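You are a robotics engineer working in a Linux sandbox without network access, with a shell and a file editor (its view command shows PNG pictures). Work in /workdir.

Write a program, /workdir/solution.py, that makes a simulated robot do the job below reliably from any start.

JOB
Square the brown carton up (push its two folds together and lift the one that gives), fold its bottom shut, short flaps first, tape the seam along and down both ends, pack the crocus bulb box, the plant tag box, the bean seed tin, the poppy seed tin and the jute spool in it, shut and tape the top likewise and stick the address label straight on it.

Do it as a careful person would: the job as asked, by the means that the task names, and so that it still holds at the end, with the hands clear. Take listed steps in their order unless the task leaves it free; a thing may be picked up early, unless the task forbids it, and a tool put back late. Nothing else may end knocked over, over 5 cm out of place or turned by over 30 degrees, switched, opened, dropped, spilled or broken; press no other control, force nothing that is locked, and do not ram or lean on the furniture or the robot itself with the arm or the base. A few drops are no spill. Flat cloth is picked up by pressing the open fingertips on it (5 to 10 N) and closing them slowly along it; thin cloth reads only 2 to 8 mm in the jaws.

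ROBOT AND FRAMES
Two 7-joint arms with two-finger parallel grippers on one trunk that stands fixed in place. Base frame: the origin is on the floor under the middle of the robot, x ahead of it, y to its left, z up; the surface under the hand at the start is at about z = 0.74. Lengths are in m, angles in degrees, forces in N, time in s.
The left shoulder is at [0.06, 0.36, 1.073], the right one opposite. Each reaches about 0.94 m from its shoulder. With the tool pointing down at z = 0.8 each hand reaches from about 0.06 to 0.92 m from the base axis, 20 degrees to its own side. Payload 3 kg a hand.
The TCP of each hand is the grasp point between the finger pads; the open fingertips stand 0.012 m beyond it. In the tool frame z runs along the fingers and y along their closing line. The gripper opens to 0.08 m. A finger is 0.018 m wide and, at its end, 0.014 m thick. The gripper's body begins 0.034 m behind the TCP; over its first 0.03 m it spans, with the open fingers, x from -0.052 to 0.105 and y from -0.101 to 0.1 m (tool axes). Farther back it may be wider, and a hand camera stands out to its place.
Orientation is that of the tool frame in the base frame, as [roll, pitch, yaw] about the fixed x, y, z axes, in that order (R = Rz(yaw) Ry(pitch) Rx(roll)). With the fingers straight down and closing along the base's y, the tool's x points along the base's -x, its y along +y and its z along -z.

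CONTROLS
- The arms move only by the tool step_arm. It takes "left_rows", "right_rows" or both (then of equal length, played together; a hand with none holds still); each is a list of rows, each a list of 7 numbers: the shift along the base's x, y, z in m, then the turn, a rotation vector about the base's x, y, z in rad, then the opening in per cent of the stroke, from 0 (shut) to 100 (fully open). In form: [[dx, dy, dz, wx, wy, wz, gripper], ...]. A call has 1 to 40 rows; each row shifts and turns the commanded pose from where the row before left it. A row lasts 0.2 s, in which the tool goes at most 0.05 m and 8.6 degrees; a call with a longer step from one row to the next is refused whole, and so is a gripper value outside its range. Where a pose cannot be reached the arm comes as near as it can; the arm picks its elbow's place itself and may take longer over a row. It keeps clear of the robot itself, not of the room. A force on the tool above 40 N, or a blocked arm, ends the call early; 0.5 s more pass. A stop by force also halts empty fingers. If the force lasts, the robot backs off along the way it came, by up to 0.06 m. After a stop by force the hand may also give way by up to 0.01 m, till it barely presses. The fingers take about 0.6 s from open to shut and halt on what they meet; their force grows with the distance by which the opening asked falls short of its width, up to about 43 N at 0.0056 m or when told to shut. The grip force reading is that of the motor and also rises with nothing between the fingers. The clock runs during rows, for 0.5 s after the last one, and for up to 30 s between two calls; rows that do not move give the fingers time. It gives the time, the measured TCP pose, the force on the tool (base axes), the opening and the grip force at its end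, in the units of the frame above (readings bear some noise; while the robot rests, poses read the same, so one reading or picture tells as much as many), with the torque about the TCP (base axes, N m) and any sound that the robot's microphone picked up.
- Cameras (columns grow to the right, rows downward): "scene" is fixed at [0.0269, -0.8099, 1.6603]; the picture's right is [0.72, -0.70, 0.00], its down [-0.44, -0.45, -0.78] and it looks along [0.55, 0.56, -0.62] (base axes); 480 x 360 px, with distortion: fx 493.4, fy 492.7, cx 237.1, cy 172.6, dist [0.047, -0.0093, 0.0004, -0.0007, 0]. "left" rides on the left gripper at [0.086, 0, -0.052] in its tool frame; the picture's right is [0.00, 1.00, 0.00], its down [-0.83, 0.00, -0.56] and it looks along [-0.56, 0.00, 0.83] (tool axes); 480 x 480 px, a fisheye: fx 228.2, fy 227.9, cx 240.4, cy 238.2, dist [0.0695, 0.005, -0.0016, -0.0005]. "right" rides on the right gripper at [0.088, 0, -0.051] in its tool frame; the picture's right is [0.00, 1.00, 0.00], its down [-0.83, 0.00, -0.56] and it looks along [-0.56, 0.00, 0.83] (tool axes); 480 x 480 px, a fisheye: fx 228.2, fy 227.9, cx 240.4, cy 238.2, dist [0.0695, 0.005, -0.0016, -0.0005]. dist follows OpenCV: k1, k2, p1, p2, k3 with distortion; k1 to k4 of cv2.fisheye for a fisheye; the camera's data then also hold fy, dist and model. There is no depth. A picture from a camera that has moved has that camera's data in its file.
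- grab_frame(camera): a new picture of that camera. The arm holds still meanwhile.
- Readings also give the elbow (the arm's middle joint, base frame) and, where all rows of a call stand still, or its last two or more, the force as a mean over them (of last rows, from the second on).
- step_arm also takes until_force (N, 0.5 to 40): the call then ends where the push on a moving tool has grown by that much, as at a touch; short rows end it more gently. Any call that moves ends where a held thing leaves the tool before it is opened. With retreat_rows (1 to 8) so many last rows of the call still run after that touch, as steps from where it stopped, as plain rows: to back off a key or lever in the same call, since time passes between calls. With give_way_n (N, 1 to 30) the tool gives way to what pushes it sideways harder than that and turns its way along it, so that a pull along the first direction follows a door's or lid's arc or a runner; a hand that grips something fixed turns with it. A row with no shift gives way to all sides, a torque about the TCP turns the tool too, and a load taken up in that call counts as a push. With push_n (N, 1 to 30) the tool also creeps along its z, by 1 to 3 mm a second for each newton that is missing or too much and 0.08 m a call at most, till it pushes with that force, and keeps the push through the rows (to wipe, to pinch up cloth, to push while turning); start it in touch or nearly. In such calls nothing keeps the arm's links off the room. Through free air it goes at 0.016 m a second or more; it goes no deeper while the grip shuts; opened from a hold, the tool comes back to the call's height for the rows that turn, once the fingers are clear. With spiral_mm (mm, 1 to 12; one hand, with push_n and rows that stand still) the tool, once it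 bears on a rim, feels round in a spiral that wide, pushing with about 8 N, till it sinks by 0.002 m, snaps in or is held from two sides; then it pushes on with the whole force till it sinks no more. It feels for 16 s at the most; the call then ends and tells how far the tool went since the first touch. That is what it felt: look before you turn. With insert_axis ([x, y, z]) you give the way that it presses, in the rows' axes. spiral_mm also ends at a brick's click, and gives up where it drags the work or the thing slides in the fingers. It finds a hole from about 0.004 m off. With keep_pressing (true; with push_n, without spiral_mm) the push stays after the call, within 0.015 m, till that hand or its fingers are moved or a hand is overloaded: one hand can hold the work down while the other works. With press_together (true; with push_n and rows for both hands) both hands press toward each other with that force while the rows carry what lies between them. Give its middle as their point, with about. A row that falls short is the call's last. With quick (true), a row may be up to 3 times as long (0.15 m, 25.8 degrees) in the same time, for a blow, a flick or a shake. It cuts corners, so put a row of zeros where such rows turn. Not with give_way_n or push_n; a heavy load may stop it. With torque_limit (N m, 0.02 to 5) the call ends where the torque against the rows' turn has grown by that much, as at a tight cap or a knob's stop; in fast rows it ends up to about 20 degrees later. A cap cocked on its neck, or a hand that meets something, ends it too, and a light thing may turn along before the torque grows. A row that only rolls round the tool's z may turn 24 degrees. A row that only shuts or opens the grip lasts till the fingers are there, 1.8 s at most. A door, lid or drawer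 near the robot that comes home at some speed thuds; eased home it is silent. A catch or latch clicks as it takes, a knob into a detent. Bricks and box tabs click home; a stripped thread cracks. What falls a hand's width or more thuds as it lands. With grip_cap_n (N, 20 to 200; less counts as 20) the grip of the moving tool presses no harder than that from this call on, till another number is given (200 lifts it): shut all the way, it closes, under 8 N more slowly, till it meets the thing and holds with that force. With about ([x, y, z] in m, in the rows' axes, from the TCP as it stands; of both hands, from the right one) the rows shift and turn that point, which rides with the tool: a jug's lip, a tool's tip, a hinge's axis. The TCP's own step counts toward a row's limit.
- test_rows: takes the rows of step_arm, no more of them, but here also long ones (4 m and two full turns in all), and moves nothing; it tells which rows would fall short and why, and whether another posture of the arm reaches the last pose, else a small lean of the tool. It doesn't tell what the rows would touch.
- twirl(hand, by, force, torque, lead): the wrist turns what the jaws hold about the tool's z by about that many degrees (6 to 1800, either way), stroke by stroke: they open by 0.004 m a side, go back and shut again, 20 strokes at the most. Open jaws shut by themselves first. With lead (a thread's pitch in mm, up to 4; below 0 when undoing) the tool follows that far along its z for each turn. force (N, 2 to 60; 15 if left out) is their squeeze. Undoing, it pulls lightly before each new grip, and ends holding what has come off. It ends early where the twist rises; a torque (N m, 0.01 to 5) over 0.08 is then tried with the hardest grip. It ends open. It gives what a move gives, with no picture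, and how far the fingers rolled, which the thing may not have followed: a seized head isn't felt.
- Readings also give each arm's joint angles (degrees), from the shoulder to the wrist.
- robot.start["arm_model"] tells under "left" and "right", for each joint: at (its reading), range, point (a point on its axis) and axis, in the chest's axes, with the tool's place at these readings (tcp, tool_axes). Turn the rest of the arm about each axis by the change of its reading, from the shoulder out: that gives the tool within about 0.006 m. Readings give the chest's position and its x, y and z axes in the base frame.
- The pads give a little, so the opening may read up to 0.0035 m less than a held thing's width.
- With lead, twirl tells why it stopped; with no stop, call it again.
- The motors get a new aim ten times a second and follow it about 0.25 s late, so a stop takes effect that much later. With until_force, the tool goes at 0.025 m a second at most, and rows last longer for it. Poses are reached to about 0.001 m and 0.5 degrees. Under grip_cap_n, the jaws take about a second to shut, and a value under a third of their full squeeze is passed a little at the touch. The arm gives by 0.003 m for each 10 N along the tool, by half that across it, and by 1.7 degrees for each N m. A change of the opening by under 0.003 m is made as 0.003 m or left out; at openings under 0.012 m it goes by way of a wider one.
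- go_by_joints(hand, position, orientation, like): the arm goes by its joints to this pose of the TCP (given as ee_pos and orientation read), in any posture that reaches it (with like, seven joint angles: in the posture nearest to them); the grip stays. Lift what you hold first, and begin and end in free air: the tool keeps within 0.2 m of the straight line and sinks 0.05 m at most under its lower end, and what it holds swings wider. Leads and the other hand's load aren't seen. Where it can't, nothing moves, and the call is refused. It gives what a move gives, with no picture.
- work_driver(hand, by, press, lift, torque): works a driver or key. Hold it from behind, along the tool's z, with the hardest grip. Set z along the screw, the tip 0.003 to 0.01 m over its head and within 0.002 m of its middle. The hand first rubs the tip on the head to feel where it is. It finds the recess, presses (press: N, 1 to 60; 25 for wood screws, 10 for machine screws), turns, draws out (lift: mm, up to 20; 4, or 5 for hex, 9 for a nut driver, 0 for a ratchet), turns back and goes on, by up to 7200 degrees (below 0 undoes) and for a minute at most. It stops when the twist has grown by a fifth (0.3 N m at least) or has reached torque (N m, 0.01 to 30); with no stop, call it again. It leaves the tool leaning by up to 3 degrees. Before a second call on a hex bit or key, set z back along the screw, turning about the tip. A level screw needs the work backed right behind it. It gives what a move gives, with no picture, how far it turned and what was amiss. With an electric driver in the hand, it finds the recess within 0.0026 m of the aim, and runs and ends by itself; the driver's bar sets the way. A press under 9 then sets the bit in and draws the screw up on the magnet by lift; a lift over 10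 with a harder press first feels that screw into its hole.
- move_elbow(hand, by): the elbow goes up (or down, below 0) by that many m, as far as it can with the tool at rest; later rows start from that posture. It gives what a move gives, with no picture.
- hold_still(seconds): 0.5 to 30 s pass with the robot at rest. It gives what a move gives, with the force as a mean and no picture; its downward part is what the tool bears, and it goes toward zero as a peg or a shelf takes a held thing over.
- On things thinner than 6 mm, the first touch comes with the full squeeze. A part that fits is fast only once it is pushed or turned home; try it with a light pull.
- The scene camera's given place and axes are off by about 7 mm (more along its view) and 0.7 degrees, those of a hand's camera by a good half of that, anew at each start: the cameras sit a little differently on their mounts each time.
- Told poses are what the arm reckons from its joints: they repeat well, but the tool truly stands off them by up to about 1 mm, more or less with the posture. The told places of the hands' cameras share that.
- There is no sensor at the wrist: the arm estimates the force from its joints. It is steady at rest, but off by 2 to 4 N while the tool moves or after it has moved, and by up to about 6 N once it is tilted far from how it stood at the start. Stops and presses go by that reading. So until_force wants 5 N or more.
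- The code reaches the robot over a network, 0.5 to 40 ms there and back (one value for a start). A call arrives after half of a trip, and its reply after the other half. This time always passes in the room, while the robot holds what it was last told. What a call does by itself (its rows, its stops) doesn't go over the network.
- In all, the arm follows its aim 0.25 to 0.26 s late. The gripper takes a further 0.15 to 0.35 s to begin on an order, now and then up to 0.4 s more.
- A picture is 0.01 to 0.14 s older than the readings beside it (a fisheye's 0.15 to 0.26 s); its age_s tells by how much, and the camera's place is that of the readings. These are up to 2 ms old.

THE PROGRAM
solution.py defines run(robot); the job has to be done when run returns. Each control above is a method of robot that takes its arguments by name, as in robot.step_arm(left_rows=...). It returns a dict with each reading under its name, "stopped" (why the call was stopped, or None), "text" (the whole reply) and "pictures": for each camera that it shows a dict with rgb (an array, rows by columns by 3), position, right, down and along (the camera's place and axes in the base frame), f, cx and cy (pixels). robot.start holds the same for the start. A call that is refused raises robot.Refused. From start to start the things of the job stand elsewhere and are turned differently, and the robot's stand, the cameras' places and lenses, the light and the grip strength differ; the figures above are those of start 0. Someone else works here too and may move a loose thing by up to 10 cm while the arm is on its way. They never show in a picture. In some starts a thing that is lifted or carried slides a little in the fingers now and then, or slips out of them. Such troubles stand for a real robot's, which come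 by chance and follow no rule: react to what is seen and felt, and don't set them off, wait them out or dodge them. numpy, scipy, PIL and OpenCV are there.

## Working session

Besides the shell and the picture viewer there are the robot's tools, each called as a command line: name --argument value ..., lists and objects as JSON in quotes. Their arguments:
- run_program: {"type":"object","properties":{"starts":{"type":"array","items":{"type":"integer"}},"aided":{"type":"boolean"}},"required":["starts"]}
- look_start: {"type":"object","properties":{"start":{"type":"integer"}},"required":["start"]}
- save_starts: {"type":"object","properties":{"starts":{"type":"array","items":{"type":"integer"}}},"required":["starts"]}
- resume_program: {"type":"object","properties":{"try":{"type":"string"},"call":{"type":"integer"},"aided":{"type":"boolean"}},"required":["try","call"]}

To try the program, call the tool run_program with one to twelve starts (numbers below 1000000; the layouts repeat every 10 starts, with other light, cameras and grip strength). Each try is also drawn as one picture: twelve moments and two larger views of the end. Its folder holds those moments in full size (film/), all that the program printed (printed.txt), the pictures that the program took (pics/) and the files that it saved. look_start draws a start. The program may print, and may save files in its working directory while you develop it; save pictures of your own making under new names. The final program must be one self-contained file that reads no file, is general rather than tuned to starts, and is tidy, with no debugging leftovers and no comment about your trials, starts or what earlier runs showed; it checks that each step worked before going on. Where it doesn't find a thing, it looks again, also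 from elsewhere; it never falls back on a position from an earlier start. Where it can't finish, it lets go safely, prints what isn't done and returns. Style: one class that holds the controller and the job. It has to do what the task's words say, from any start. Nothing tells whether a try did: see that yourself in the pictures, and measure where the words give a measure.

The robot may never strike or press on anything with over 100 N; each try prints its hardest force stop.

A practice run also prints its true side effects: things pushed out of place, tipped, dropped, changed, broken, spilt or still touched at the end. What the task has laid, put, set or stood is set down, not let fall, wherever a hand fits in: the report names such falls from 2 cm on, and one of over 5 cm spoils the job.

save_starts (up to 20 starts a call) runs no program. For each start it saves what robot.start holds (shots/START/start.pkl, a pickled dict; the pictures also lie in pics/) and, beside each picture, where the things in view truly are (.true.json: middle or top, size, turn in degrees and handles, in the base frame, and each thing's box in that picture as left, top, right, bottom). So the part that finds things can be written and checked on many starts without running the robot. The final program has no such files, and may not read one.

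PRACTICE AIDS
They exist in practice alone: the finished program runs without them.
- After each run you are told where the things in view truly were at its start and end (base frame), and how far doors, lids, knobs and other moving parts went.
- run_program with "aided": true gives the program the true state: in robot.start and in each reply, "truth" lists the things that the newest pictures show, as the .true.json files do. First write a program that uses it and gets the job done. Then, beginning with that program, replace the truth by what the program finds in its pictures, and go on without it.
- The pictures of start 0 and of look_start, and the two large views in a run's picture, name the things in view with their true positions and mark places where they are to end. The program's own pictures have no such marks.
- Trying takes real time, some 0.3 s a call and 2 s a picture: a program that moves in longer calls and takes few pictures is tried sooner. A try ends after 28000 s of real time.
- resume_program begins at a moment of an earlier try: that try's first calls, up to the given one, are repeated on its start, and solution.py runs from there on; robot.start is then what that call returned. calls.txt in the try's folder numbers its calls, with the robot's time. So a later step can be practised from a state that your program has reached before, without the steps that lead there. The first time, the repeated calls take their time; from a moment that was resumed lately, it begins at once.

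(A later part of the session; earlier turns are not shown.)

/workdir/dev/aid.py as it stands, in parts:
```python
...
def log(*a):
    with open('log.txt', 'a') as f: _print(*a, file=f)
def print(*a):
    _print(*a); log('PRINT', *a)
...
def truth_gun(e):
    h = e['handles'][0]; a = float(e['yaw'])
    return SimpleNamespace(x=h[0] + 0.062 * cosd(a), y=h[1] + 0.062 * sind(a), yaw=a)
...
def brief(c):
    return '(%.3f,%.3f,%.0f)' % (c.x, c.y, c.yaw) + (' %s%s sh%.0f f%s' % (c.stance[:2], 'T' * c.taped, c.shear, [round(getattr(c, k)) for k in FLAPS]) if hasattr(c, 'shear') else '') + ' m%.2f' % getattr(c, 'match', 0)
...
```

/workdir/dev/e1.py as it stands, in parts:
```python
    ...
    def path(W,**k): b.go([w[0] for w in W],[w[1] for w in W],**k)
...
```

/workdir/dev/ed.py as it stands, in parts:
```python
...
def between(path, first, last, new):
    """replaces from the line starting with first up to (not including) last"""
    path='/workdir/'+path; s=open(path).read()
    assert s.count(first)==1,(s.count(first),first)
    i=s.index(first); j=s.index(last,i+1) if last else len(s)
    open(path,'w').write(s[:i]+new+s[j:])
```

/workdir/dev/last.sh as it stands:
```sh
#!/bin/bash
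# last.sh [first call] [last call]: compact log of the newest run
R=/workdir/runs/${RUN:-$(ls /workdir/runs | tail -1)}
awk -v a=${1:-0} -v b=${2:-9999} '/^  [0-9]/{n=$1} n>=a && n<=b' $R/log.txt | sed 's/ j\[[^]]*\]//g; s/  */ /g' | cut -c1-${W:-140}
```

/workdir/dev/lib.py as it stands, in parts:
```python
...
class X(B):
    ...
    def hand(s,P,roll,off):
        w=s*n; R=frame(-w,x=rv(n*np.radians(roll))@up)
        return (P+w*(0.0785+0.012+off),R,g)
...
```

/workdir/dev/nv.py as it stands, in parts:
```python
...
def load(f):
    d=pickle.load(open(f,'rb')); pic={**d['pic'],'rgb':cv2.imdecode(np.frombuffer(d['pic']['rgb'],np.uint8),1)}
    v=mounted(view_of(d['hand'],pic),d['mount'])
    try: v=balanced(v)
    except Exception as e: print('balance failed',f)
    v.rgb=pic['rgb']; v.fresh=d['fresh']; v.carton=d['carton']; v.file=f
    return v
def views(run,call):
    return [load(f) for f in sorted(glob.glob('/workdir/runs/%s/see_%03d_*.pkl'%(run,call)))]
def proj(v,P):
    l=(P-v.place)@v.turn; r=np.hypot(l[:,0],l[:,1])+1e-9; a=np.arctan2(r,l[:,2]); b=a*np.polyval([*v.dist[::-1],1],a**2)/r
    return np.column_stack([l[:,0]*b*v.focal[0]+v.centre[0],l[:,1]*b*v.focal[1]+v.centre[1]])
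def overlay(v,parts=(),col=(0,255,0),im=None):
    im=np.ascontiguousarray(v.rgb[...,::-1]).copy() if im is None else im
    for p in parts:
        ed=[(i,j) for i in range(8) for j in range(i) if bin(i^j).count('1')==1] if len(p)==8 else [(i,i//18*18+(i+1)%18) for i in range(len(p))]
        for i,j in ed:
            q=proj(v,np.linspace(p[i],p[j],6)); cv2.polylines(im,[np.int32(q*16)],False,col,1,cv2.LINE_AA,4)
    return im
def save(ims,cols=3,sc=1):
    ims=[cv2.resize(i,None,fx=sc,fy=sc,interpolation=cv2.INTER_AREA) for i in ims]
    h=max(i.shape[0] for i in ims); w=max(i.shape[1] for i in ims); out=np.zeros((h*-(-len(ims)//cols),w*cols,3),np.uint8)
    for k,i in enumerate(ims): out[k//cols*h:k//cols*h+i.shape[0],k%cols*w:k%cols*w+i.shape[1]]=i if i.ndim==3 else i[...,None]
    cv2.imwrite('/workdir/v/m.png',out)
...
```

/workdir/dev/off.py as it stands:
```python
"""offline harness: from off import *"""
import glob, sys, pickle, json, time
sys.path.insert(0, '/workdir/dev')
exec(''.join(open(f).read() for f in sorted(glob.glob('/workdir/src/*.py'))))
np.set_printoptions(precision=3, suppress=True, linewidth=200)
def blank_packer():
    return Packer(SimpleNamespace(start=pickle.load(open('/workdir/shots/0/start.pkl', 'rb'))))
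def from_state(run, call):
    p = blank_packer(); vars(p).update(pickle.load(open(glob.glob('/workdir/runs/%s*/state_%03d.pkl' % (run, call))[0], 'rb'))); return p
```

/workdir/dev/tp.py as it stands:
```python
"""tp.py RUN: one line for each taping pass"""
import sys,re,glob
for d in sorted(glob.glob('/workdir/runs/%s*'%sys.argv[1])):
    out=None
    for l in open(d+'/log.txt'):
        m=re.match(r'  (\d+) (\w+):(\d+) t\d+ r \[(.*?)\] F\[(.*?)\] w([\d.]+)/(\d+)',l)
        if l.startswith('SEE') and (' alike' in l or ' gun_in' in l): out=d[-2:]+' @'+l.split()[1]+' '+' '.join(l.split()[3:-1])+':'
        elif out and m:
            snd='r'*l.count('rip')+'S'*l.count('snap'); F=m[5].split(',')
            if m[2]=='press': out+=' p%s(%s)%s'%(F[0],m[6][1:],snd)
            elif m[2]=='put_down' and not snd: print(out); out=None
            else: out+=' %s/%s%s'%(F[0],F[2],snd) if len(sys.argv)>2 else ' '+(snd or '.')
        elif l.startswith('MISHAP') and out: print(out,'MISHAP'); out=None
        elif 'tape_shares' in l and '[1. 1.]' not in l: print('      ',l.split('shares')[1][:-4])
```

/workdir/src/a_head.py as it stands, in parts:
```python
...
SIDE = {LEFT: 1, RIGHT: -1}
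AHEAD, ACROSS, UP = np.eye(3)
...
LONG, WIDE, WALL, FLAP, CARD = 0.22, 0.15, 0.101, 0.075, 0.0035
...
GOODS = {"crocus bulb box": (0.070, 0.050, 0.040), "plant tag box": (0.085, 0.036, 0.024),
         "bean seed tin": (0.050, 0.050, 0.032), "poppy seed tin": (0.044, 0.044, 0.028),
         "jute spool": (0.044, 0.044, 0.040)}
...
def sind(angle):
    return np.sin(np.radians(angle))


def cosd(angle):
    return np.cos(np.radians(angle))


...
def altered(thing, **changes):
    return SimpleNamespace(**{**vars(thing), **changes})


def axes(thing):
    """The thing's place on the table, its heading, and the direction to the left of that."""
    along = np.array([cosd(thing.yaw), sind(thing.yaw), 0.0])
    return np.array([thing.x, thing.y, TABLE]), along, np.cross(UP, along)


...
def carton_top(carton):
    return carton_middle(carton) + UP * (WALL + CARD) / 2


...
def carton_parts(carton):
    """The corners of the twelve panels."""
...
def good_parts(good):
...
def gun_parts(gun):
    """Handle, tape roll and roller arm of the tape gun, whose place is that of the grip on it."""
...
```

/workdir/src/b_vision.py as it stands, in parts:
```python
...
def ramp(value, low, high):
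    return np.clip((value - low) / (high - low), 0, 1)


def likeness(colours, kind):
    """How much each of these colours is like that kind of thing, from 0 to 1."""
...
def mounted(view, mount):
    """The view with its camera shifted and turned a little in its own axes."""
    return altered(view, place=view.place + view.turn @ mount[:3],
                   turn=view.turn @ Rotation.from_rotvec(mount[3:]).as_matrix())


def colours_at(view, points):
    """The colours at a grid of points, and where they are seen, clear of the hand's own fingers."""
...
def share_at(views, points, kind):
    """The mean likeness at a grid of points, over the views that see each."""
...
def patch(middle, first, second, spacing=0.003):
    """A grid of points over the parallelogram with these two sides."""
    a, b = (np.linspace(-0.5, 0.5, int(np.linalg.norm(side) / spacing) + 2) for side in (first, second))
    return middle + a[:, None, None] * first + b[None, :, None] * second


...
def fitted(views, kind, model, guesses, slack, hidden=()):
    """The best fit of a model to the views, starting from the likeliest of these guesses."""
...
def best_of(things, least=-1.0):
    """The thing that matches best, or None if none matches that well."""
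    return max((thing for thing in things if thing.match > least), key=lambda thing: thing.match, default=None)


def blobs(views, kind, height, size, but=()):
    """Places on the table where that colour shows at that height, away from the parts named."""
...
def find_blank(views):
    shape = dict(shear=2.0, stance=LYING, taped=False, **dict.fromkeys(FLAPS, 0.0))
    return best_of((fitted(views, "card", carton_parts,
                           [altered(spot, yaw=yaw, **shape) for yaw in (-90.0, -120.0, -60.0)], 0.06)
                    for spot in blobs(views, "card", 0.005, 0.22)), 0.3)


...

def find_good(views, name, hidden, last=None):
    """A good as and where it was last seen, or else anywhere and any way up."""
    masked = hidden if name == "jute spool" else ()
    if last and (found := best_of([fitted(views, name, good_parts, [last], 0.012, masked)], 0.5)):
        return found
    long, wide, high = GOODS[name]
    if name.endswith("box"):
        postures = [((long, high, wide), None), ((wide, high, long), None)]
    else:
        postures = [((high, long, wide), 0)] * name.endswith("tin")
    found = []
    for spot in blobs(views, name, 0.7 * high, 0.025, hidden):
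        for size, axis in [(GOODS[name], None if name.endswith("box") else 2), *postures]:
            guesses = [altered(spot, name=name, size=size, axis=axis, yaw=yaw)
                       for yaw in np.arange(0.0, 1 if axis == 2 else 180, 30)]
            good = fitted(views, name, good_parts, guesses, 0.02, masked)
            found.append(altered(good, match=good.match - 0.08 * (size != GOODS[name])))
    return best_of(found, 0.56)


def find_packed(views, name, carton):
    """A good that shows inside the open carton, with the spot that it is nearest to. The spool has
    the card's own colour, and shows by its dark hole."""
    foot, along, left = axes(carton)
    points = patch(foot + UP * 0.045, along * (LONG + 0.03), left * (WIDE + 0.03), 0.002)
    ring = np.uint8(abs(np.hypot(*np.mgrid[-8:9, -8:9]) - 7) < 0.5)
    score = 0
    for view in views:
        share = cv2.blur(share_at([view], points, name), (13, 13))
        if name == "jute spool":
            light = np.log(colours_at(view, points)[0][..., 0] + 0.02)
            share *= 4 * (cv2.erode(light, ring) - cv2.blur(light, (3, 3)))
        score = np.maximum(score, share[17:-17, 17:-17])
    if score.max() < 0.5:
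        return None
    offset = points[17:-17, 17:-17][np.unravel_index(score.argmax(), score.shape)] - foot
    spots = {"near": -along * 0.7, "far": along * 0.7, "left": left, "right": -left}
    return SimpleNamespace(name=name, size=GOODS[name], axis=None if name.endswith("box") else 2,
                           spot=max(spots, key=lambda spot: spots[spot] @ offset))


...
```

```bash
cd /workdir; python3 - <<'E'
import sys; sys.path.insert(0,'dev')
from nv import *
for k in range(30,40):
    for f in sorted(glob.glob('/workdir/runs/086_start%d/see_*_see_tape_*.pkl'%k)):
        v=load(f); c=v.carton; _,along,left=axes(c); top=carton_top(c); out=along*-SIDE[v.hand]
        s=share_at([v],patch(top+out*(LONG/2+CARD)-UP*0.05,UP*0.1,left*0.014,0.001),'tape').mean(1)[::-1]
        if not c.taped: print(k,f[-22:-19].strip('_') if v.hand=='left' else '   ',v.hand,int(np.sum(s>0.5)),end='; ')
    print()
E
```

```text
30 14 left 56; 30     right 60; 
31 20 left 57; 31     right 61; 
32 19 left 15; 32     right 61; 32 25 left 14; 32     right 62; 32 31 left 15; 32     right 62; 32 37 left 34; 32     right 63; 
33 26 left 0; 33     right 58; 33 31 left 57; 33     right 58; 
34 16 left 57; 34     right 62; 
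35 16 left 59; 35     right 61; 
36 16 left 56; 36     right 62; 
37 15 left 58; 37     right 60; 
38 16 left 60; 38     right 61; 
39 14 left 61; 39     right 53; 
```

```bash
cd /workdir; cat > dev/t_handle.py <<'E'
import sys; sys.path.insert(0,'/workdir/dev')
from nv import *
CAM=np.array([0.088,0,-0.051]); CR=np.array([[0,1,0],[-0.829,0,-0.559],[-0.559,0,0.829]]).T
def handle_pose(view, place, turn):
    camera = (view.place - place) @ turn
    angles = np.arange(100, 14, -0.25)[:, None, None]
    rays = UP * sind(angles) - AHEAD * cosd(angles) + ACROSS * np.arange(-0.9, 0.9, 0.004)[:, None]
    colours, _ = colours_at(view, view.place + rays @ turn.T)
    green = np.float32(ramp(np.log((colours[..., 1] + 0.004) / (colours[..., 0] + 0.004)), 0.2, 0.4))
    return camera, angles.ravel(), green, colours
ims=[]
for k in (32,33,37,38,35,30,31,34,36,39):
  for f in sorted(glob.glob('/workdir/runs/086_start%d/see_*_tape_seam_right.pkl'%k))[:4 if k!=32 else 6]:
    v=load(f); p=pickle.load(open(f,'rb'))['pic']
    Rc=np.column_stack([p[x] for x in ('right','down','along')]); R=Rc@CR.T; P=np.array(p['position'])-R@CAM
    cam,a,g,c=handle_pose(v,P,R)
    if R[2,2]>-0.9 or k in (32,38): ims.append(np.hstack([np.uint8(np.clip(c[...,::-1]**0.6*200,0,255)),np.uint8(np.dstack([g]*3)*255)]))
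save(ims[:18],6,0.33)
E
python3 dev/t_handle.py
```

```text
(no output)
```

View /workdir/v/m.png

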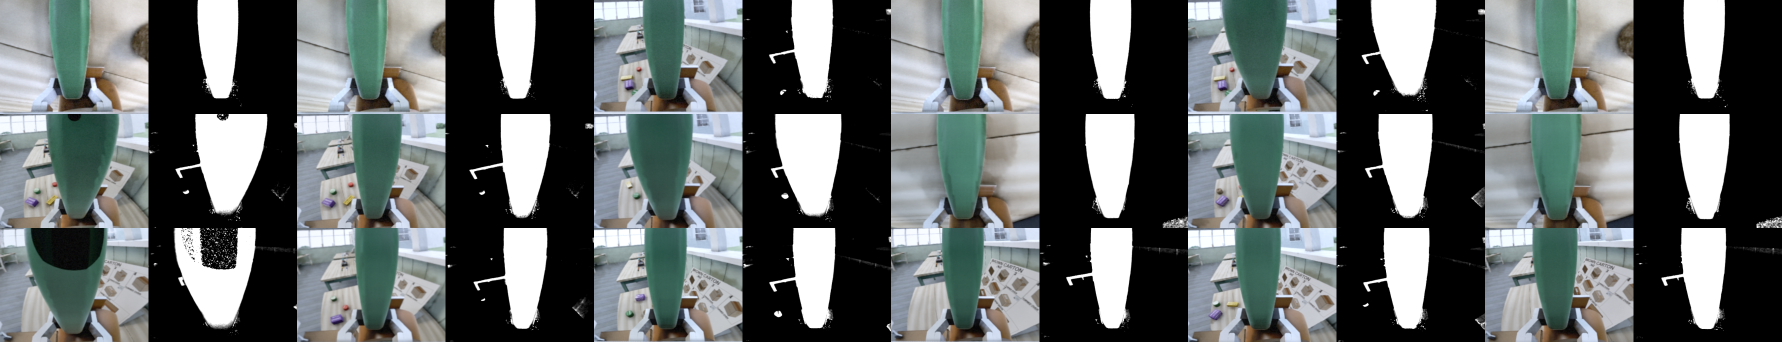

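```bash
cd /workdir; cat > dev/t_handle.py <<'E'
import sys; sys.path.insert(0,'/workdir/dev')
from nv import *
from scipy.stats import siegelslopes
CAM=np.array([0.088,0,-0.051]); CR=np.array([[0,1,0],[-0.829,0,-0.559],[-0.559,0,0.829]]).T
def handle_in_hand(view, place, turn):
    """How the held gun's handle lies in the hand, from how wide it looks along its length: its
    droop about the closing line, and the place of its front end."""
    camera = (view.place - place) @ turn
    angles = np.arange(90, 14, -0.25)[:, None]
    ways = UP * sind(angles) - AHEAD * cosd(angles)
    colours, _ = colours_at(view, view.place + (ways[:, None] + ACROSS * np.arange(-250, 251)[:, None] / 250) @ turn.T)
    green = cv2.blur(np.log((colours[..., 1] + 0.004) / (colours[..., 0] + 0.004)), (3, 3))
    green = green > np.median(green[170:210, 240:260]) / 2
    widths = np.array([np.ptp(np.flatnonzero(row)) if row.any() else 1 for row in cv2.morphologyEx(np.uint8(green[:200]), cv2.MORPH_OPEN, np.ones((25, 9)))])
    edge = camera + ways[:200] * 0.022 * 250 / widths[:, None]
    slope, level = siegelslopes(edge[:, 2], edge[:, 0])
    way = ways[199 + np.argmin(np.r_[green[200:, 240:260].mean(1) > 0.5, False])]
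    return -np.degrees(np.arctan(slope)), camera + way * (level + slope * camera[0] - camera[2]) / (way[2] - slope * way[0]), level
for k in (32,33,37,38,35,30,31,34,36,39):
  for f in sorted(glob.glob('/workdir/runs/086_start%d/see_*_tape_seam_right.pkl'%k))[:12]:
    v=load(f); p=pickle.load(open(f,'rb'))['pic']; e=v.fresh['green tape gun']
    Rc=np.column_stack([p[x] for x in ('right','down','along')]); R=Rc@CR.T; P=np.array(p['position'])-R@CAM
    c=(np.array(e['centre'])-P)@R; h=(np.array(e['handles'][0])-P)@R; w=c-h; t=np.degrees(np.arctan2(w[2],-w[0]))
    d,front,lv=handle_in_hand(v,P,R)
    if R[2,2]<-0.9: base=(d,front,lv,t)
    else: print(k,f[-27:-20],'droop %.1f true %.1f'%(d-base[0],t-base[3]),'front',np.round((front-base[1])*1000,1),'level %.1f'%((lv-base[2])*1000),'| abs %.1f'%base[0],np.round(base[1]*1000))
E
python3 dev/t_handle.py
```

```text
32 see_155 droop -0.4 true 0.2 front [ 3.9 -0.  -0.9] level -0.7 | abs 1.5 [-17.   2.  -2.]
32 see_215 droop 10.9 true 10.5 front [13.5  0.  -0.4] level -0.9 | abs 1.1 [-18.   2.  -3.]
32 see_275 droop 9.3 true 8.8 front [ 8. -0.  1.] level -0.2 | abs 1.2 [-17.   2.  -3.]
32 see_334 droop 9.3 true 8.9 front [7.5 0.  0.8] level -0.5 | abs 1.2 [-17.   2.  -2.]
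32 see_657 droop 8.7 true 8.3 front [7.7 0.  1.2] level 0.0 | abs 1.4 [-17.   2.  -3.]
33 see_143 droop 8.1 true 8.5 front [26.6 -0.  -3.4] level -2.0 | abs 2.0 [-23.  -2.  -3.]
33 see_178 droop 1.8 true 1.6 front [ 6.9 -0.  -0.1] level -0.3 | abs 1.8 [-22.  -2.  -4.]
33 see_281 droop 7.9 true 8.0 front [23.4  0.  -2.5] level -1.5 | abs 1.6 [-21.  -2.  -4.]
33 see_546 droop 3.3 true 2.7 front [15.1 -0.  -0.5] level -0.5 | abs 1.7 [-22.  -2.  -4.]
37 see_114 droop 4.6 true 4.9 front [21.3 -0.  -2.1] level -1.3 | abs 1.7 [-20.   3.  -5.]
38 see_122 droop 1.8 true 1.8 front [ 8.2  0.  -0.9] level -1.0 | abs 1.6 [-17.   3.  -3.]
38 see_391 droop 9.1 true 8.6 front [24.5  0.  -2.7] level -1.0 | abs 1.2 [-17.   3.  -5.]
38 see_426 droop 1.6 true 1.4 front [ 6.7 -0.  -0.2] level -0.4 | abs 1.5 [-17.   3.  -3.]
35 see_122 droop 0.9 true 0.6 front [ 1.8 -0.  -0.2] level -0.4 | abs 1.2 [-17.  -2.  -3.]
30 see_109 droop -0.2 true -0.0 front [ 2.3 -0.  -0.5] level -0.4 | abs 1.9 [-18.   2.  -4.]
30 see_350 droop 0.6 true 0.0 front [-2.1  0.   1. ] level 0.7 | abs 1.5 [-19.   2.  -4.]
31 see_122 droop -0.6 true 0.5 front [ 6.4 -0.  -1.8] level -1.4 | abs 2.1 [-20.   2.  -3.]
31 see_379 droop 0.5 true -0.2 front [-0.4  0.   0.2] level 0.0 | abs 1.3 [-19.   2.  -3.]
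34 see_134 droop -0.2 true 1.3 front [ 8.5  0.  -3.3] level -2.9 | abs 2.0 [-23.   6.   0.]
34 see_386 droop -0.3 true -0.5 front [ 3.6 -0.  -1. ] level -0.8 | abs 2.0 [-22.   6.  -2.]
36 see_126 droop -0.3 true 1.2 front [ 5.1  0.  -2.4] level -2.1 | abs 2.5 [-22.   0.  -1.]
36 see_334 droop 1.4 true 1.0 front [-0.4 -0.   0.2] level -0.3 | abs 1.7 [-19.   1.  -2.]
39 see_108 droop 0.9 true 0.7 front [ 1.6  0.  -0.2] level -0.5 | abs 2.1 [-24.   1.  -4.]
39 see_415 droop 1.1 true 0.6 front [ 1.9 -0.   0.3] level -0.1 | abs 1.9 [-25.   1.  -5.]
```

```bash
cd /workdir
ls runs/086_start35 | grep -E 'see_2(58|60|70|72)'; python3 - <<'E'
import sys; sys.path.insert(0,'/workdir/dev')
from nv import *
ims=[]
for run,call,name in (('086_start35',258,'bean seed tin'),('086_start35',270,'bean seed tin'),('086_start35',272,'bean seed tin'),('086_start32',436,'bean seed tin'),('086_start37',264,'poppy seed tin'),('086_start33',163,'poppy seed tin')):
    for v in views(run,call)[:1]:
        e=v.fresh[name]; q=proj(v,np.array([e['centre']]))[0].astype(int); 
        im=np.ascontiguousarray(v.rgb[...,::-1]); pad=lambda a: np.pad(a,((50,50),(50,50),(0,0)))[q[1]:q[1]+100,q[0]:q[0]+100]
        lk=np.uint8(np.dstack([likeness(v.colours,name)]*3)*255)
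        ims.append(np.vstack([pad(im),pad(lk)])); print(run,call,e['centre'],e['tilt'],e['size'])
save(ims,6,2.5)
E
```

```text
see_258_see_near_left.pkl
see_260_pack_one_left.pkl
see_270_see_near_right.pkl
see_272_pack_one_right.pkl
086_start35 258 [0.626, 0.33, 0.756] 0 [0.05, 0.05, 0.032]
086_start35 270 [0.571, 0.281, 0.765] 87 [0.05, 0.05, 0.032]
086_start35 272 [0.571, 0.281, 0.765] 87 [0.05, 0.05, 0.032]
086_start32 436 [0.651, 0.075, 0.756] 0 [0.05, 0.05, 0.032]
086_start37 264 [0.736, 0.078, 0.762] 87 [0.044, 0.044, 0.028]
086_start33 163 [0.78, 0.295, 0.754] 0 [0.044, 0.044, 0.028]
```

View /workdir/v/m.png

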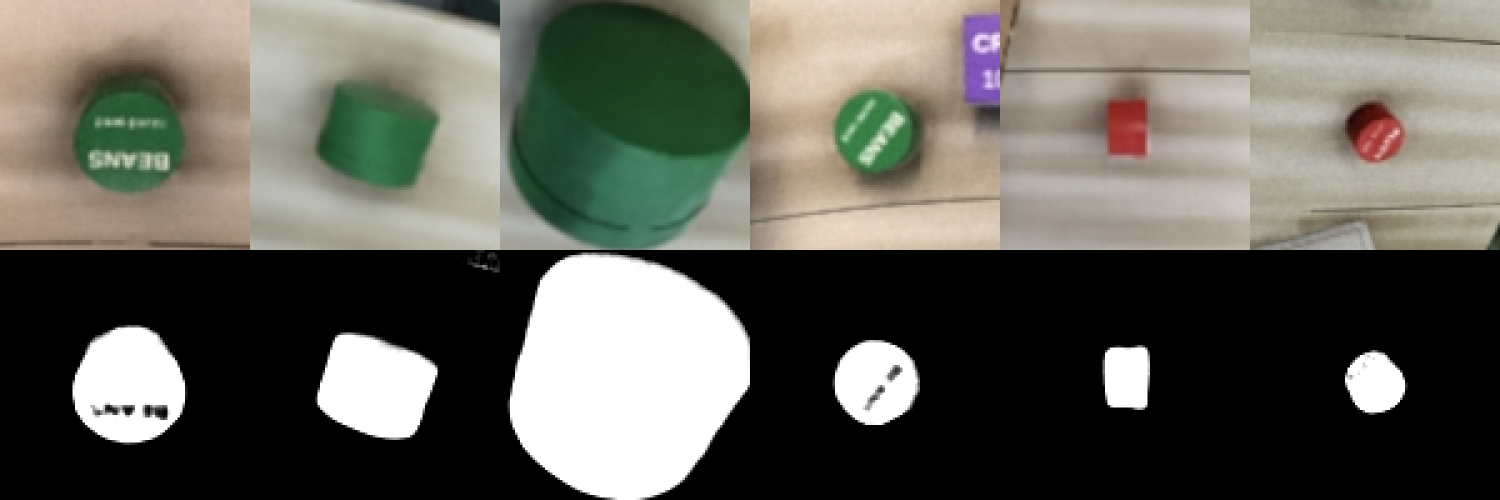

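```bash
cd /workdir; cat dev/off.py; ls runs/086_start37 | grep see_ | cut -c5- | sed 's/.pkl//; s/_left/L/; s/_right/R/' | tr '\n' ' ' | cut -c1-1500
```

```text
"""offline harness: from off import *"""
import glob, sys, pickle, json, time
sys.path.insert(0, '/workdir/dev')
exec(''.join(open(f).read() for f in sorted(glob.glob('/workdir/src/*.py'))))
np.set_printoptions(precision=3, suppress=True, linewidth=200)
def blank_packer():
    return Packer(SimpleNamespace(start=pickle.load(open('/workdir/shots/0/start.pkl', 'rb'))))
def from_state(run, call):
    p = blank_packer(); vars(p).update(pickle.load(open(glob.glob('/workdir/runs/%s*/state_%03d.pkl' % (run, call))[0], 'rb'))); return p
003_look_outL 003_look_outR 006_surveyL 006_surveyR 009_surveyL 009_surveyR 011_see_nearR 013_clear_laneR 034_see_cartonL 034_see_cartonR 044_see_cartonL 044_see_cartonR 064_see_cartonL 064_see_cartonR 076_see_cartonL 076_see_cartonR 090_see_cartonL 090_see_cartonR 099_see_cartonL 099_see_cartonR 103_see_nearR 105_reach_for_gunR 111_tape_seamR 114_tape_seamR 147_see_nearR 151_see_cartonL 151_see_cartonR 154_see_tapeL 154_see_tapeR 166_see_cartonL 166_see_cartonR 178_see_cartonL 178_see_cartonR 185_see_cartonL 185_see_cartonR 187_see_nearL 189_pack_oneL 201_see_cartonL 201_see_cartonR 203_see_nearL 205_pack_oneL 217_see_cartonL 217_see_cartonR 219_see_nearL 221_pack_oneL 223_see_nearL 225_pack_oneL 237_see_cartonL 237_see_cartonR 239_see_nearL 241_pack_oneL 258_see_cartonL 258_see_cartonR 261_look_outL 261_look_outR 264_look_outL 264_look_outR 267_look_outL 267_look_outR 270_look_outL 270_look_outR 272_see_nearR 274_pack_oneR 286_see_cartonL 286_see_cartonR 288_see_nearL 290_pack_oneL 300_see_nearL 302_pack_oneL 314_see_cartonL 314_see_cartonR 324_see_cartonL 324_see_cartonR 334_see_cartonL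 334_see_cartonR 350_see_cartonL 350_see_cartonR 359_see_cartonL 359_see_cartonR 363_see_nearR 365_reach_for_gunR 371_tape_seamR 385_see_cartonL 385_see_cartonR 388_look_outL 388_look_outR 391_see_nearR 393_reach_for_gunR 410_see_cartonL 410_see_cartonR 413_look_outL 413_look_outR 427_see_cartonL 427_see_cartonR 430_look_outL 430_look_outR 444_see_cartonL 444_see_cartonR 447_look_outL 447_lo
```

```bash
cd /workdir; cat > dev/t_goods.py <<'E'
"""find_good on all saved groups of views"""
import sys; sys.path.insert(0,'/workdir/dev')
from nv import *
from collections import defaultdict
stat=defaultdict(list)
for d in sorted(glob.glob('/workdir/runs/'+sys.argv[1])):
    run=os.path.basename(d); calls=defaultdict(list)
    for f in glob.glob(d+'/see_*.pkl'): calls[int(os.path.basename(f).split('_')[1])].append(f)
    order=sorted(calls); log=open(d+'/log.txt').read(); groups=[]
    for a,b in zip(order,order[1:]):
        if 'see_carton' in calls[a][0] and 'look_out' in calls[b][0]: groups.append(('far',[a,b],None))
    groups.append(('far',order[:2],None))
    for m in re.finditer(r'GOOD (.*?) (?:left|right) .*\n(?:  \d.*\n)+SEE (\d+) ',log): groups.append(('near',[int(m[2])],m[1]))
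    m1=load(calls[order[4]][0]); mounts={}
    for c in order[3:9]:
        for f in calls[c]: q=pickle.load(open(f,'rb')); mounts[q['hand']]=q['mount']
    for kind,cs,name in groups:
        vs=[v for c in cs for v in views(run,c)]; carton=vs[-1].carton; F={}
        for v in vs: F.update(v.fresh)
        if carton is None:
            vs=[mounted(v,mounts[v.hand]) for v in vs]; carton=find_blank(vs)
        hidden=carton_parts(carton); e=F.get('green tape gun')
        if e: hidden+=gun_parts(altered(truth_gun(e),flipped=e['tilt']>90))
        for n in ([name] if name else GOODS):
            e=F.get(n)
            if not e or (carton.taped and np.all(abs((np.array(e['centre'])-axes(carton)[0])@np.array(axes(carton)[1:]).T)<(0.11,0.075))): continue
            t0=time.time(); last=SimpleNamespace(x=e['centre'][0]+0.003,y=e['centre'][1]-0.003,yaw=0.) if name else None
            g=find_good(vs,n,hidden,last)
            err=g and np.hypot(g.x-e['centre'][0],g.y-e['centre'][1]); odd=g and (g.size!=GOODS[n])!=(45<e['tilt']<135) and n!='jute spool'
            bad=not g or err>0.008 or odd
            stat[kind].append((bad,g.match if g else 0,time.time()-t0))
            if bad: print(run,kind,cs,n[:6],'tilt',e['tilt'],np.round(e['centre'],2),g and 'err %.0f m%.2f %s'%(err*1000,g.match,'ODD'*odd))
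for k,v in stat.items(): v=np.array(v,float); print(k,len(v),'bad',v[:,0].sum(),'match pct',np.percentile(v[:,1],[2,10,50]),'time %.1f'%v[:,2].mean())
E
python3 - <<'E'
import sys; sys.path.insert(0,'/workdir/dev')
from ed import *
between('src/b_vision.py','def find_good(','def find_packed(','''def find_good(views, name, hidden, last=None):
    """A good on the table, whichever way up it is: where it was last seen, or else anywhere."""
    long, wide, high = GOODS[name]
    postures = [(GOODS[name], None if name.endswith("box") else 2)]
    if name.endswith("box"):
        postures += [((long, high, wide), None), ((wide, high, long), None)]
    elif name.endswith("tin"):
        postures += [((high, long, wide), 0)]

    def fits(spot):
        middle = patch(axes(spot)[0] + UP * high / 2, AHEAD * 0.02, ACROSS * 0.02)
        clear = [view for view in views if share_at([view], middle, name).mean() > 0.45]
        for size, axis in postures if clear else ():
            guesses = [SimpleNamespace(x=spot.x, y=spot.y, yaw=yaw, name=name, size=size, axis=axis)
                       for yaw in np.arange(0.0, 1 if axis == 2 else 180, 30)]
            good = fitted(clear, name, good_parts, guesses, 0.02, hidden if name == "jute spool" else ())
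            yield altered(good, match=good.match - 0.1 * (size != GOODS[name]))

    return (last and best_of(fits(last), 0.55)
            or best_of((good for spot in blobs(views, name, 0.7 * high, 0.025, hidden) for good in fits(spot)), 0.55))


''')
E
cat dev/ed.py; grep -n -A3 'def find_packed' src/b_vision.py | head; time python3 dev/t_goods.py '086_start3*' 2>&1 | tail -50
```

```text
def sub(path, *pairs):
    path='/workdir/'+path; s=open(path).read()
    for a,b in pairs:
        assert s.count(a)==1,(s.count(a),a)
        s=s.replace(a,b)
    open(path,'w').write(s)
def between(path, first, last, new):
    """replaces from the line starting with first up to (not including) last"""
    path='/workdir/'+path; s=open(path).read()
    assert s.count(first)==1,(s.count(first),first)
    i=s.index(first); j=s.index(last,i+1) if last else len(s)
    open(path,'w').write(s[:i]+new+s[j:])
316:def find_packed(views, name, carton):
317-    """A good that shows inside the open carton, with the spot that it is nearest to. The spool has
318-    the card's own colour, and shows by its dark hole."""
319-    foot, along, left = axes(carton)
086_start33 far [160, 163] poppy  tilt 0 [0.78 0.3  0.75] err 5 m0.78 ODD
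086_start33 far [217, 220] jute s tilt 0 [ 0.67 -0.6   0.76] err 115 m0.60 
086_start35 far [3, 6] bean s tilt 0 [0.63 0.33 0.76] err 6 m0.64 ODD
086_start35 near [270] bean s tilt 87 [0.57 0.28 0.76] None
far 118 bad 3.0 match pct [0.682 0.762 0.901] time 0.8
near 81 bad 1.0 match pct [0.69  0.857 1.   ] time 0.1
real	2m2.037s
user	2m1.500s
sys	0m0.434s
```

```bash
cd /workdir; python3 - <<'E'
import sys; sys.path.insert(0,'/workdir/dev')
from nv import *
ims=[]
for run,cs,name in (('086_start33',[160,163],'poppy seed tin'),('086_start35',[270],'bean seed tin'),('086_start33',[217,220],'jute spool')):
    vs=[v for c in cs for v in views(run,c)]; F={}
    for v in vs: F.update(v.fresh)
    e=F[name]; long,wide,high=GOODS[name]; gs=[]
    spot=SimpleNamespace(x=e['centre'][0],y=e['centre'][1],yaw=0.)
    middle = patch(axes(spot)[0] + UP * high / 2, AHEAD * 0.02, ACROSS * 0.02)
    clear = [view for view in vs if share_at([view], middle, name).mean() > 0.45]
    for size,axis in ((GOODS[name],2),((high,long,wide),0)):
        g=fitted(clear,name,good_parts,[altered(spot,size=size,axis=axis,yaw=y) for y in np.arange(0.,1 if axis==2 else 180,30)],0.02); gs.append(g); print(run,len(clear),brief(g),e['centre'],e['yaw'])
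    for v in clear:
        q=proj(v,np.array([e['centre']]))[0]*4; big=altered(v,rgb=cv2.resize(v.rgb,None,fx=4,fy=4,interpolation=cv2.INTER_CUBIC),focal=np.array(v.focal)*4,centre=np.array(v.centre)*4+1.5)
        im=overlay(big,good_parts(gs[1]),(255,255,0),overlay(big,good_parts(gs[0]),(0,255,255))); q=q.astype(int)
        ims.append(np.pad(im,((140,140),(140,140),(0,0)))[q[1]:q[1]+280,q[0]:q[0]+280])
save(ims,6)
E
```

```text
086_start33 3 (0.784,0.295,0) m0.72 [0.78, 0.295, 0.754] -22.0
086_start33 3 (0.778,0.291,-26) m0.86 [0.78, 0.295, 0.754] -22.0
086_start35 1 (0.573,0.282,0) m0.60 [0.571, 0.281, 0.765] -95.0
086_start35 1 (0.575,0.281,173) m0.59 [0.571, 0.281, 0.765] -95.0
086_start33 1 (0.691,-0.624,0) m0.38 [0.674, -0.599, 0.76] 14.0
086_start33 1 (0.682,-0.603,43) m0.46 [0.674, -0.599, 0.76] 14.0
```

View /workdir/v/m.png

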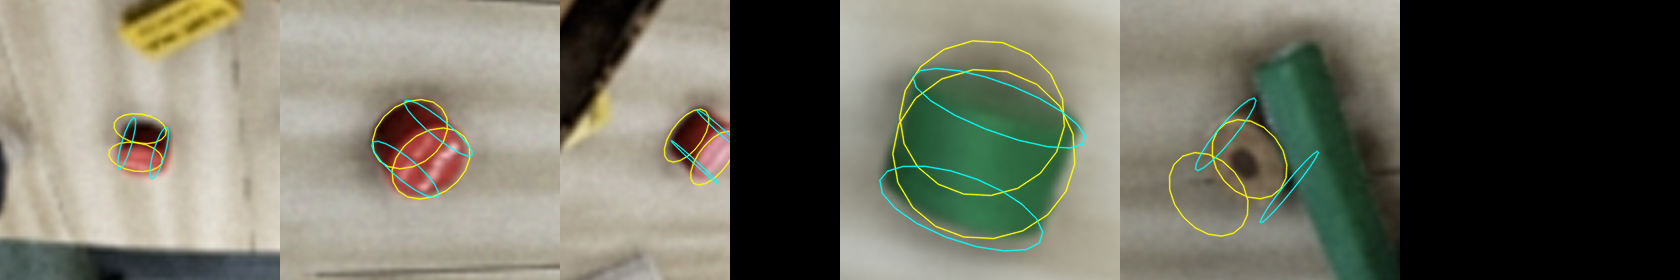

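```bash
cd /workdir; grep -E 'SEE.*(calib|bean)' runs/086_start35/log.txt | cut -c1-170; python3 - <<'E'
import sys; sys.path.insert(0,'/workdir/dev')
from nv import *
from collections import defaultdict
res=defaultdict(list)
for d in sorted(glob.glob('/workdir/runs/086_start3*')):
    run=os.path.basename(d); log=open(d+'/log.txt').read()
    for m in re.finditer(r'GOOD (.*?) (?:left|right) .*\n(?:  \d.*\n)+SEE (\d+) ',log):
        vs=views(run,int(m[2])); n=m[1]; e=vs[0].fresh.get(n)
        if not e or not n.endswith('tin'): continue
        long,wide,high=GOODS[n]; lying=45<e['tilt']<135; best=[]
        for s in (0.88,0.91,0.94,0.97,1,1.03):
            size=tuple(np.array((high,long,wide) if lying else GOODS[n])*s)
            g=fitted(vs,n,good_parts,[SimpleNamespace(x=e['centre'][0],y=e['centre'][1],size=size,axis=0 if lying else 2,yaw=y) for y in np.arange(0.,180 if lying else 1,30)],0.012); best.append(g.match)
        print(run[-2:],m[2],n[:5],vs[0].hand[0],'L'*lying,np.round(best,2))
E
```

```text
SEE 9 calibration (0.665,-0.188,-66) ly sh2 f[0, 0, 0, 0] m0.67 err -0,-0,0,0,0,0,0,0 [[2.2, 1.5, -4.7, 0.4, 0.3, -0.1], [-2.4, -0.1, 1.3, 0.0, -0.2, -0.1]] 1s
SEE 9 good bean s (0.625,0.324,-0) m0.66 err -1,-6,-89 ODD 2s
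SEE 258 fitted bean s m0.60 d8 0s
SEE 258 good bean s (0.626,0.331,-6) m0.60 err -0,1,85 ODD 0s
SEE 260 fitted bean s m0.50 d4 0s
SEE 270 fitted bean s m0.57 d4 0s
SEE 270 good bean s (0.573,0.282,-6) m0.57 err 2,1 TILT 87 0s
SEE 272 fitted bean s m0.62 d7 0s
SEE 284 good bean seed tin NONE truth [ 0.686 -0.169  0.772] tilt 86 1s
30 209 bean  l  [0.48 0.65 0.92 0.95 0.88 0.64]
30 241 poppy l  [0.44 0.5  0.61 1.   1.   1.  ]
30 253 poppy l  [0.52 0.7  0.82 1.   1.   0.72]
30 277 poppy l  [0.45 0.7  0.9  1.   1.   0.72]
31 11 poppy r  [0.39 0.5  0.56 1.   1.   1.  ]
31 273 bean  l  [0.48 0.65 0.88 1.   0.92 0.68]
31 289 poppy r  [0.5  0.75 0.9  1.   1.   0.68]
32 547 bean  l  [0.38 0.74 0.98 1.   0.69 0.62]
32 563 poppy l  [0.5  0.68 0.88 0.98 1.   0.8 ]
32 567 poppy l  [0.42 0.52 0.83 1.   1.   0.89]
33 382 bean  l  [0.57 0.65 0.92 0.85 0.72 0.62]
33 398 poppy l  [0.55 0.6  0.88 1.   1.   0.8 ]
33 421 poppy l  [0.6  0.68 0.88 1.   0.92 0.82]
33 461 poppy l L [0.53 0.76 0.74 1.   1.   1.  ]
33 473 poppy l  [0.45 0.65 0.9  1.   1.   0.7 ]
34 234 bean  l  [0.48 0.7  0.88 1.   0.85 0.61]
34 250 poppy l  [0.52 0.75 0.88 1.   1.   0.72]
35 226 poppy l  [0.55 0.68 0.95 1.   1.   0.72]
35 258 bean  l  [0.4  0.69 1.   0.95 0.81 0.57]
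35 270 bean  r L [0.73 1.   1.   1.   0.59 0.48]
36 229 bean  l  [0.52 0.65 0.9  1.   0.78 0.62]
36 245 poppy l  [0.5  0.65 0.82 1.   1.   0.88]
37 219 bean  l  [0.45 0.72 1.   1.   0.78 0.64]
37 223 bean  l  [0.52 0.62 0.85 1.   0.82 0.68]
37 239 poppy l  [0.55 0.65 0.82 1.   1.   0.78]
37 288 poppy l L [0.53 0.68 0.87 1.   1.   0.95]
37 300 poppy l  [0.55 0.7  0.82 1.   0.95 0.8 ]
38 225 poppy l  [0.57 0.7  0.95 1.   1.   0.7 ]
38 257 bean  l  [0.47 0.53 0.63 1.   1.   1.  ]
38 281 bean  l  [0.47 0.55 0.66 1.   1.   1.  ]
38 293 bean  r  [0.62 0.79 1.   0.93 0.69 0.57]
39 234 bean  l  [0.5  0.68 0.95 1.   0.9  0.61]
39 250 poppy l  [0.5  0.72 0.98 1.   1.   0.7 ]
```

```bash
cd /workdir; sed -i 's/"bean seed tin": (0.050, 0.050, 0.032), "poppy seed tin": (0.044, 0.044, 0.028)/"bean seed tin": (0.048, 0.048, 0.031), "poppy seed tin": (0.043, 0.043, 0.028)/' src/a_head.py; for k in 31 32 33 34 37 38 39 30; do echo "== $k"; awk '/held thing left/ && /^  [0-9]/{gsub(/ j\[[^]]*\]/,""); print substr($0,1,62); want=1; next} want==1 && /^SEE.* gun +\(/{print "      " substr($0,1,70); want=0}' runs/086_start$k/log.txt; done; RUN=086_start38 dev/last.sh 290 321 | grep -E '^(SEE|GOOD|MISH)'
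```

```text
== 31
  146 put_down:861 t371 r [709,-502,842] F[0,-1,2] w0.0/33 !! 
      SEE 164 gun  (0.631,-0.530,48) m0.63 no truth FLIPPED 2s
  173 tidy_gun:1241 t429 r [571,-593,834] F[-1,0,1] w20.2/0 !!
      SEE 190 gun  (0.603,-0.523,45) m0.61 no truth FLIPPED 2s
== 32
  118 tape_seam:1294 t299 r [713,-533,811] F[0,0,0] w0.0/16 !!
      SEE 133 gun  (0.711,-0.535,21) m0.75 no truth 2s
  415 put_down:860 t940 l [614,165,807] F[-1,-1,1] w31.9/0 !! 
      SEE 430 gun  (0.711,-0.534,21) m0.77 err 1,1,-0 2s
  466 put_down:860 t1033 l [602,262,791] F[-2,1,0] w24.9/0 !! 
      SEE 481 gun  (0.711,-0.535,21) m0.77 err 1,1,-0 2s
  502 put_down:861 t1102 l [603,263,964] F[-3,0,0] w0.0/17 !! 
      SEE 517 gun  (0.711,-0.534,21) m0.77 err 1,1,-0 2s
  712 put_down:861 t1547 r [711,-535,850] F[-1,0,1] w0.0/17 !!
      SEE 727 gun  (0.692,-0.599,22) m0.80 err 1,2,-1 3s
== 33
  17 put_down:860 t34 r [891,-127,806] F[1,0,-1] w20.7/0 !! ['
      SEE 32 gun  (0.702,-0.487,-0) m0.82 err 0,2,1 1s
  205 put_down:861 t493 r [707,-488,952] F[-1,-1,-1] w0.0/18 !
      SEE 220 gun  (0.749,-0.555,7) m0.79 no truth 2s
  230 put_down:861 t549 r [701,-487,927] F[-2,0,0] w0.0/18 !! 
      SEE 245 gun  (0.715,-0.533,9) m0.73 no truth 2s
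  404 put_down:860 t914 l [784,294,795] F[1,-2,-2] w35.2/0 !! 
      SEE 419 gun  (0.713,-0.486,-0) m0.81 err 0,1,1 1s
  428 put_down:861 t961 l [768,303,897] F[3,-3,0] w18.8/0 !! [
      SEE 443 gun  (0.716,-0.486,-0) m0.81 err 3,1,1 1s
== 34
  273 put_down:861 t643 r [671,-466,910] F[0,0,-2] w19.9/0 !! 
      SEE 288 gun  (0.725,-0.566,14) m0.85 no truth 2s
  297 put_down:861 t691 r [649,-314,980] F[1,0,-2] w14.0/0 !! 
      SEE 312 gun  (0.725,-0.566,14) m0.82 no truth 2s
== 37
  246 put_down:861 t583 l [738,117,951] F[-1,-1,0] w35.3/0 !! 
      SEE 261 gun  (0.733,-0.518,8) m0.84 no truth 1s
  373 tape_seam:1295 t843 r [732,-494,1048] F[-1,0,-1] w0.0/19
      SEE 388 gun  (0.792,-0.646,80) m0.77 err 5,-0,1 2s
  398 put_down:861 t888 r [779,-637,979] F[-1,0,0] w0.0/19 !! 
      SEE 413 gun  (0.837,-0.683,97) m0.75 no truth 2s
== 38
  264 put_down:861 t604 l [892,137,924] F[2,1,0] w26.1/0 !! ['
      SEE 279 gun  (0.813,-0.501,-8) m0.86 no truth 2s
== 39
  183 put_down:861 t451 l [623,226,980] F[-1,0,1] w18.0/0 !! [
      SEE 198 gun  (0.918,-0.403,-213) m0.66 no truth 2s
  371 tape_seam:1295 t851 r [792,-427,932] F[0,-1,0] w0.0/27 !
      SEE 386 gun  (0.755,-0.450,9) m0.74 err 4,3,1 2s
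== 30
  260 put_down:861 t606 l [765,129,943] F[-2,0,1] w33.5/0 !! [
      SEE 275 gun  (0.711,-0.554,24) m0.82 no truth 2s
GOOD bean seed tin right far 3
SEE 293 fitted bean s m0.69 d3 0s
SEE 293 good bean s (0.683,0.162,0) m0.69 err 1,1 0s
SEE 295 fitted bean s m0.66 d1 0s
SEE 307 carton (0.660,-0.135,-17) upT sh89 f[-61, 1, -63, 1] m0.86 err -1,-3,0,-1,5,1,2,-0 0s
SEE 307 good bean s (0.793,-0.516,0) m0.58 err 77,-368 1s
MISHAP the bean seed tin is not in the carton [('pack_one', 1581), ('move_good', 1848), ('move_good', 1570)]
SEE 318 carton (0.660,-0.133,-17) upT sh90 f[-63, 1, -63, 1] m0.95 err -0,-1,-0,-0,3,1,2,1 DOUBT 13s
SEE 321 gun (0.813,-0.501,-8) m0.88 no truth 1s
SEE 321 feeder (0.954,-0.297,-26) m0.81 err -1,-1,-0 0s
SEE 321 packed far 0s
SEE 321 good bean seed tin NONE truth [ 0.716 -0.148 0.763] tilt 0 1s
```

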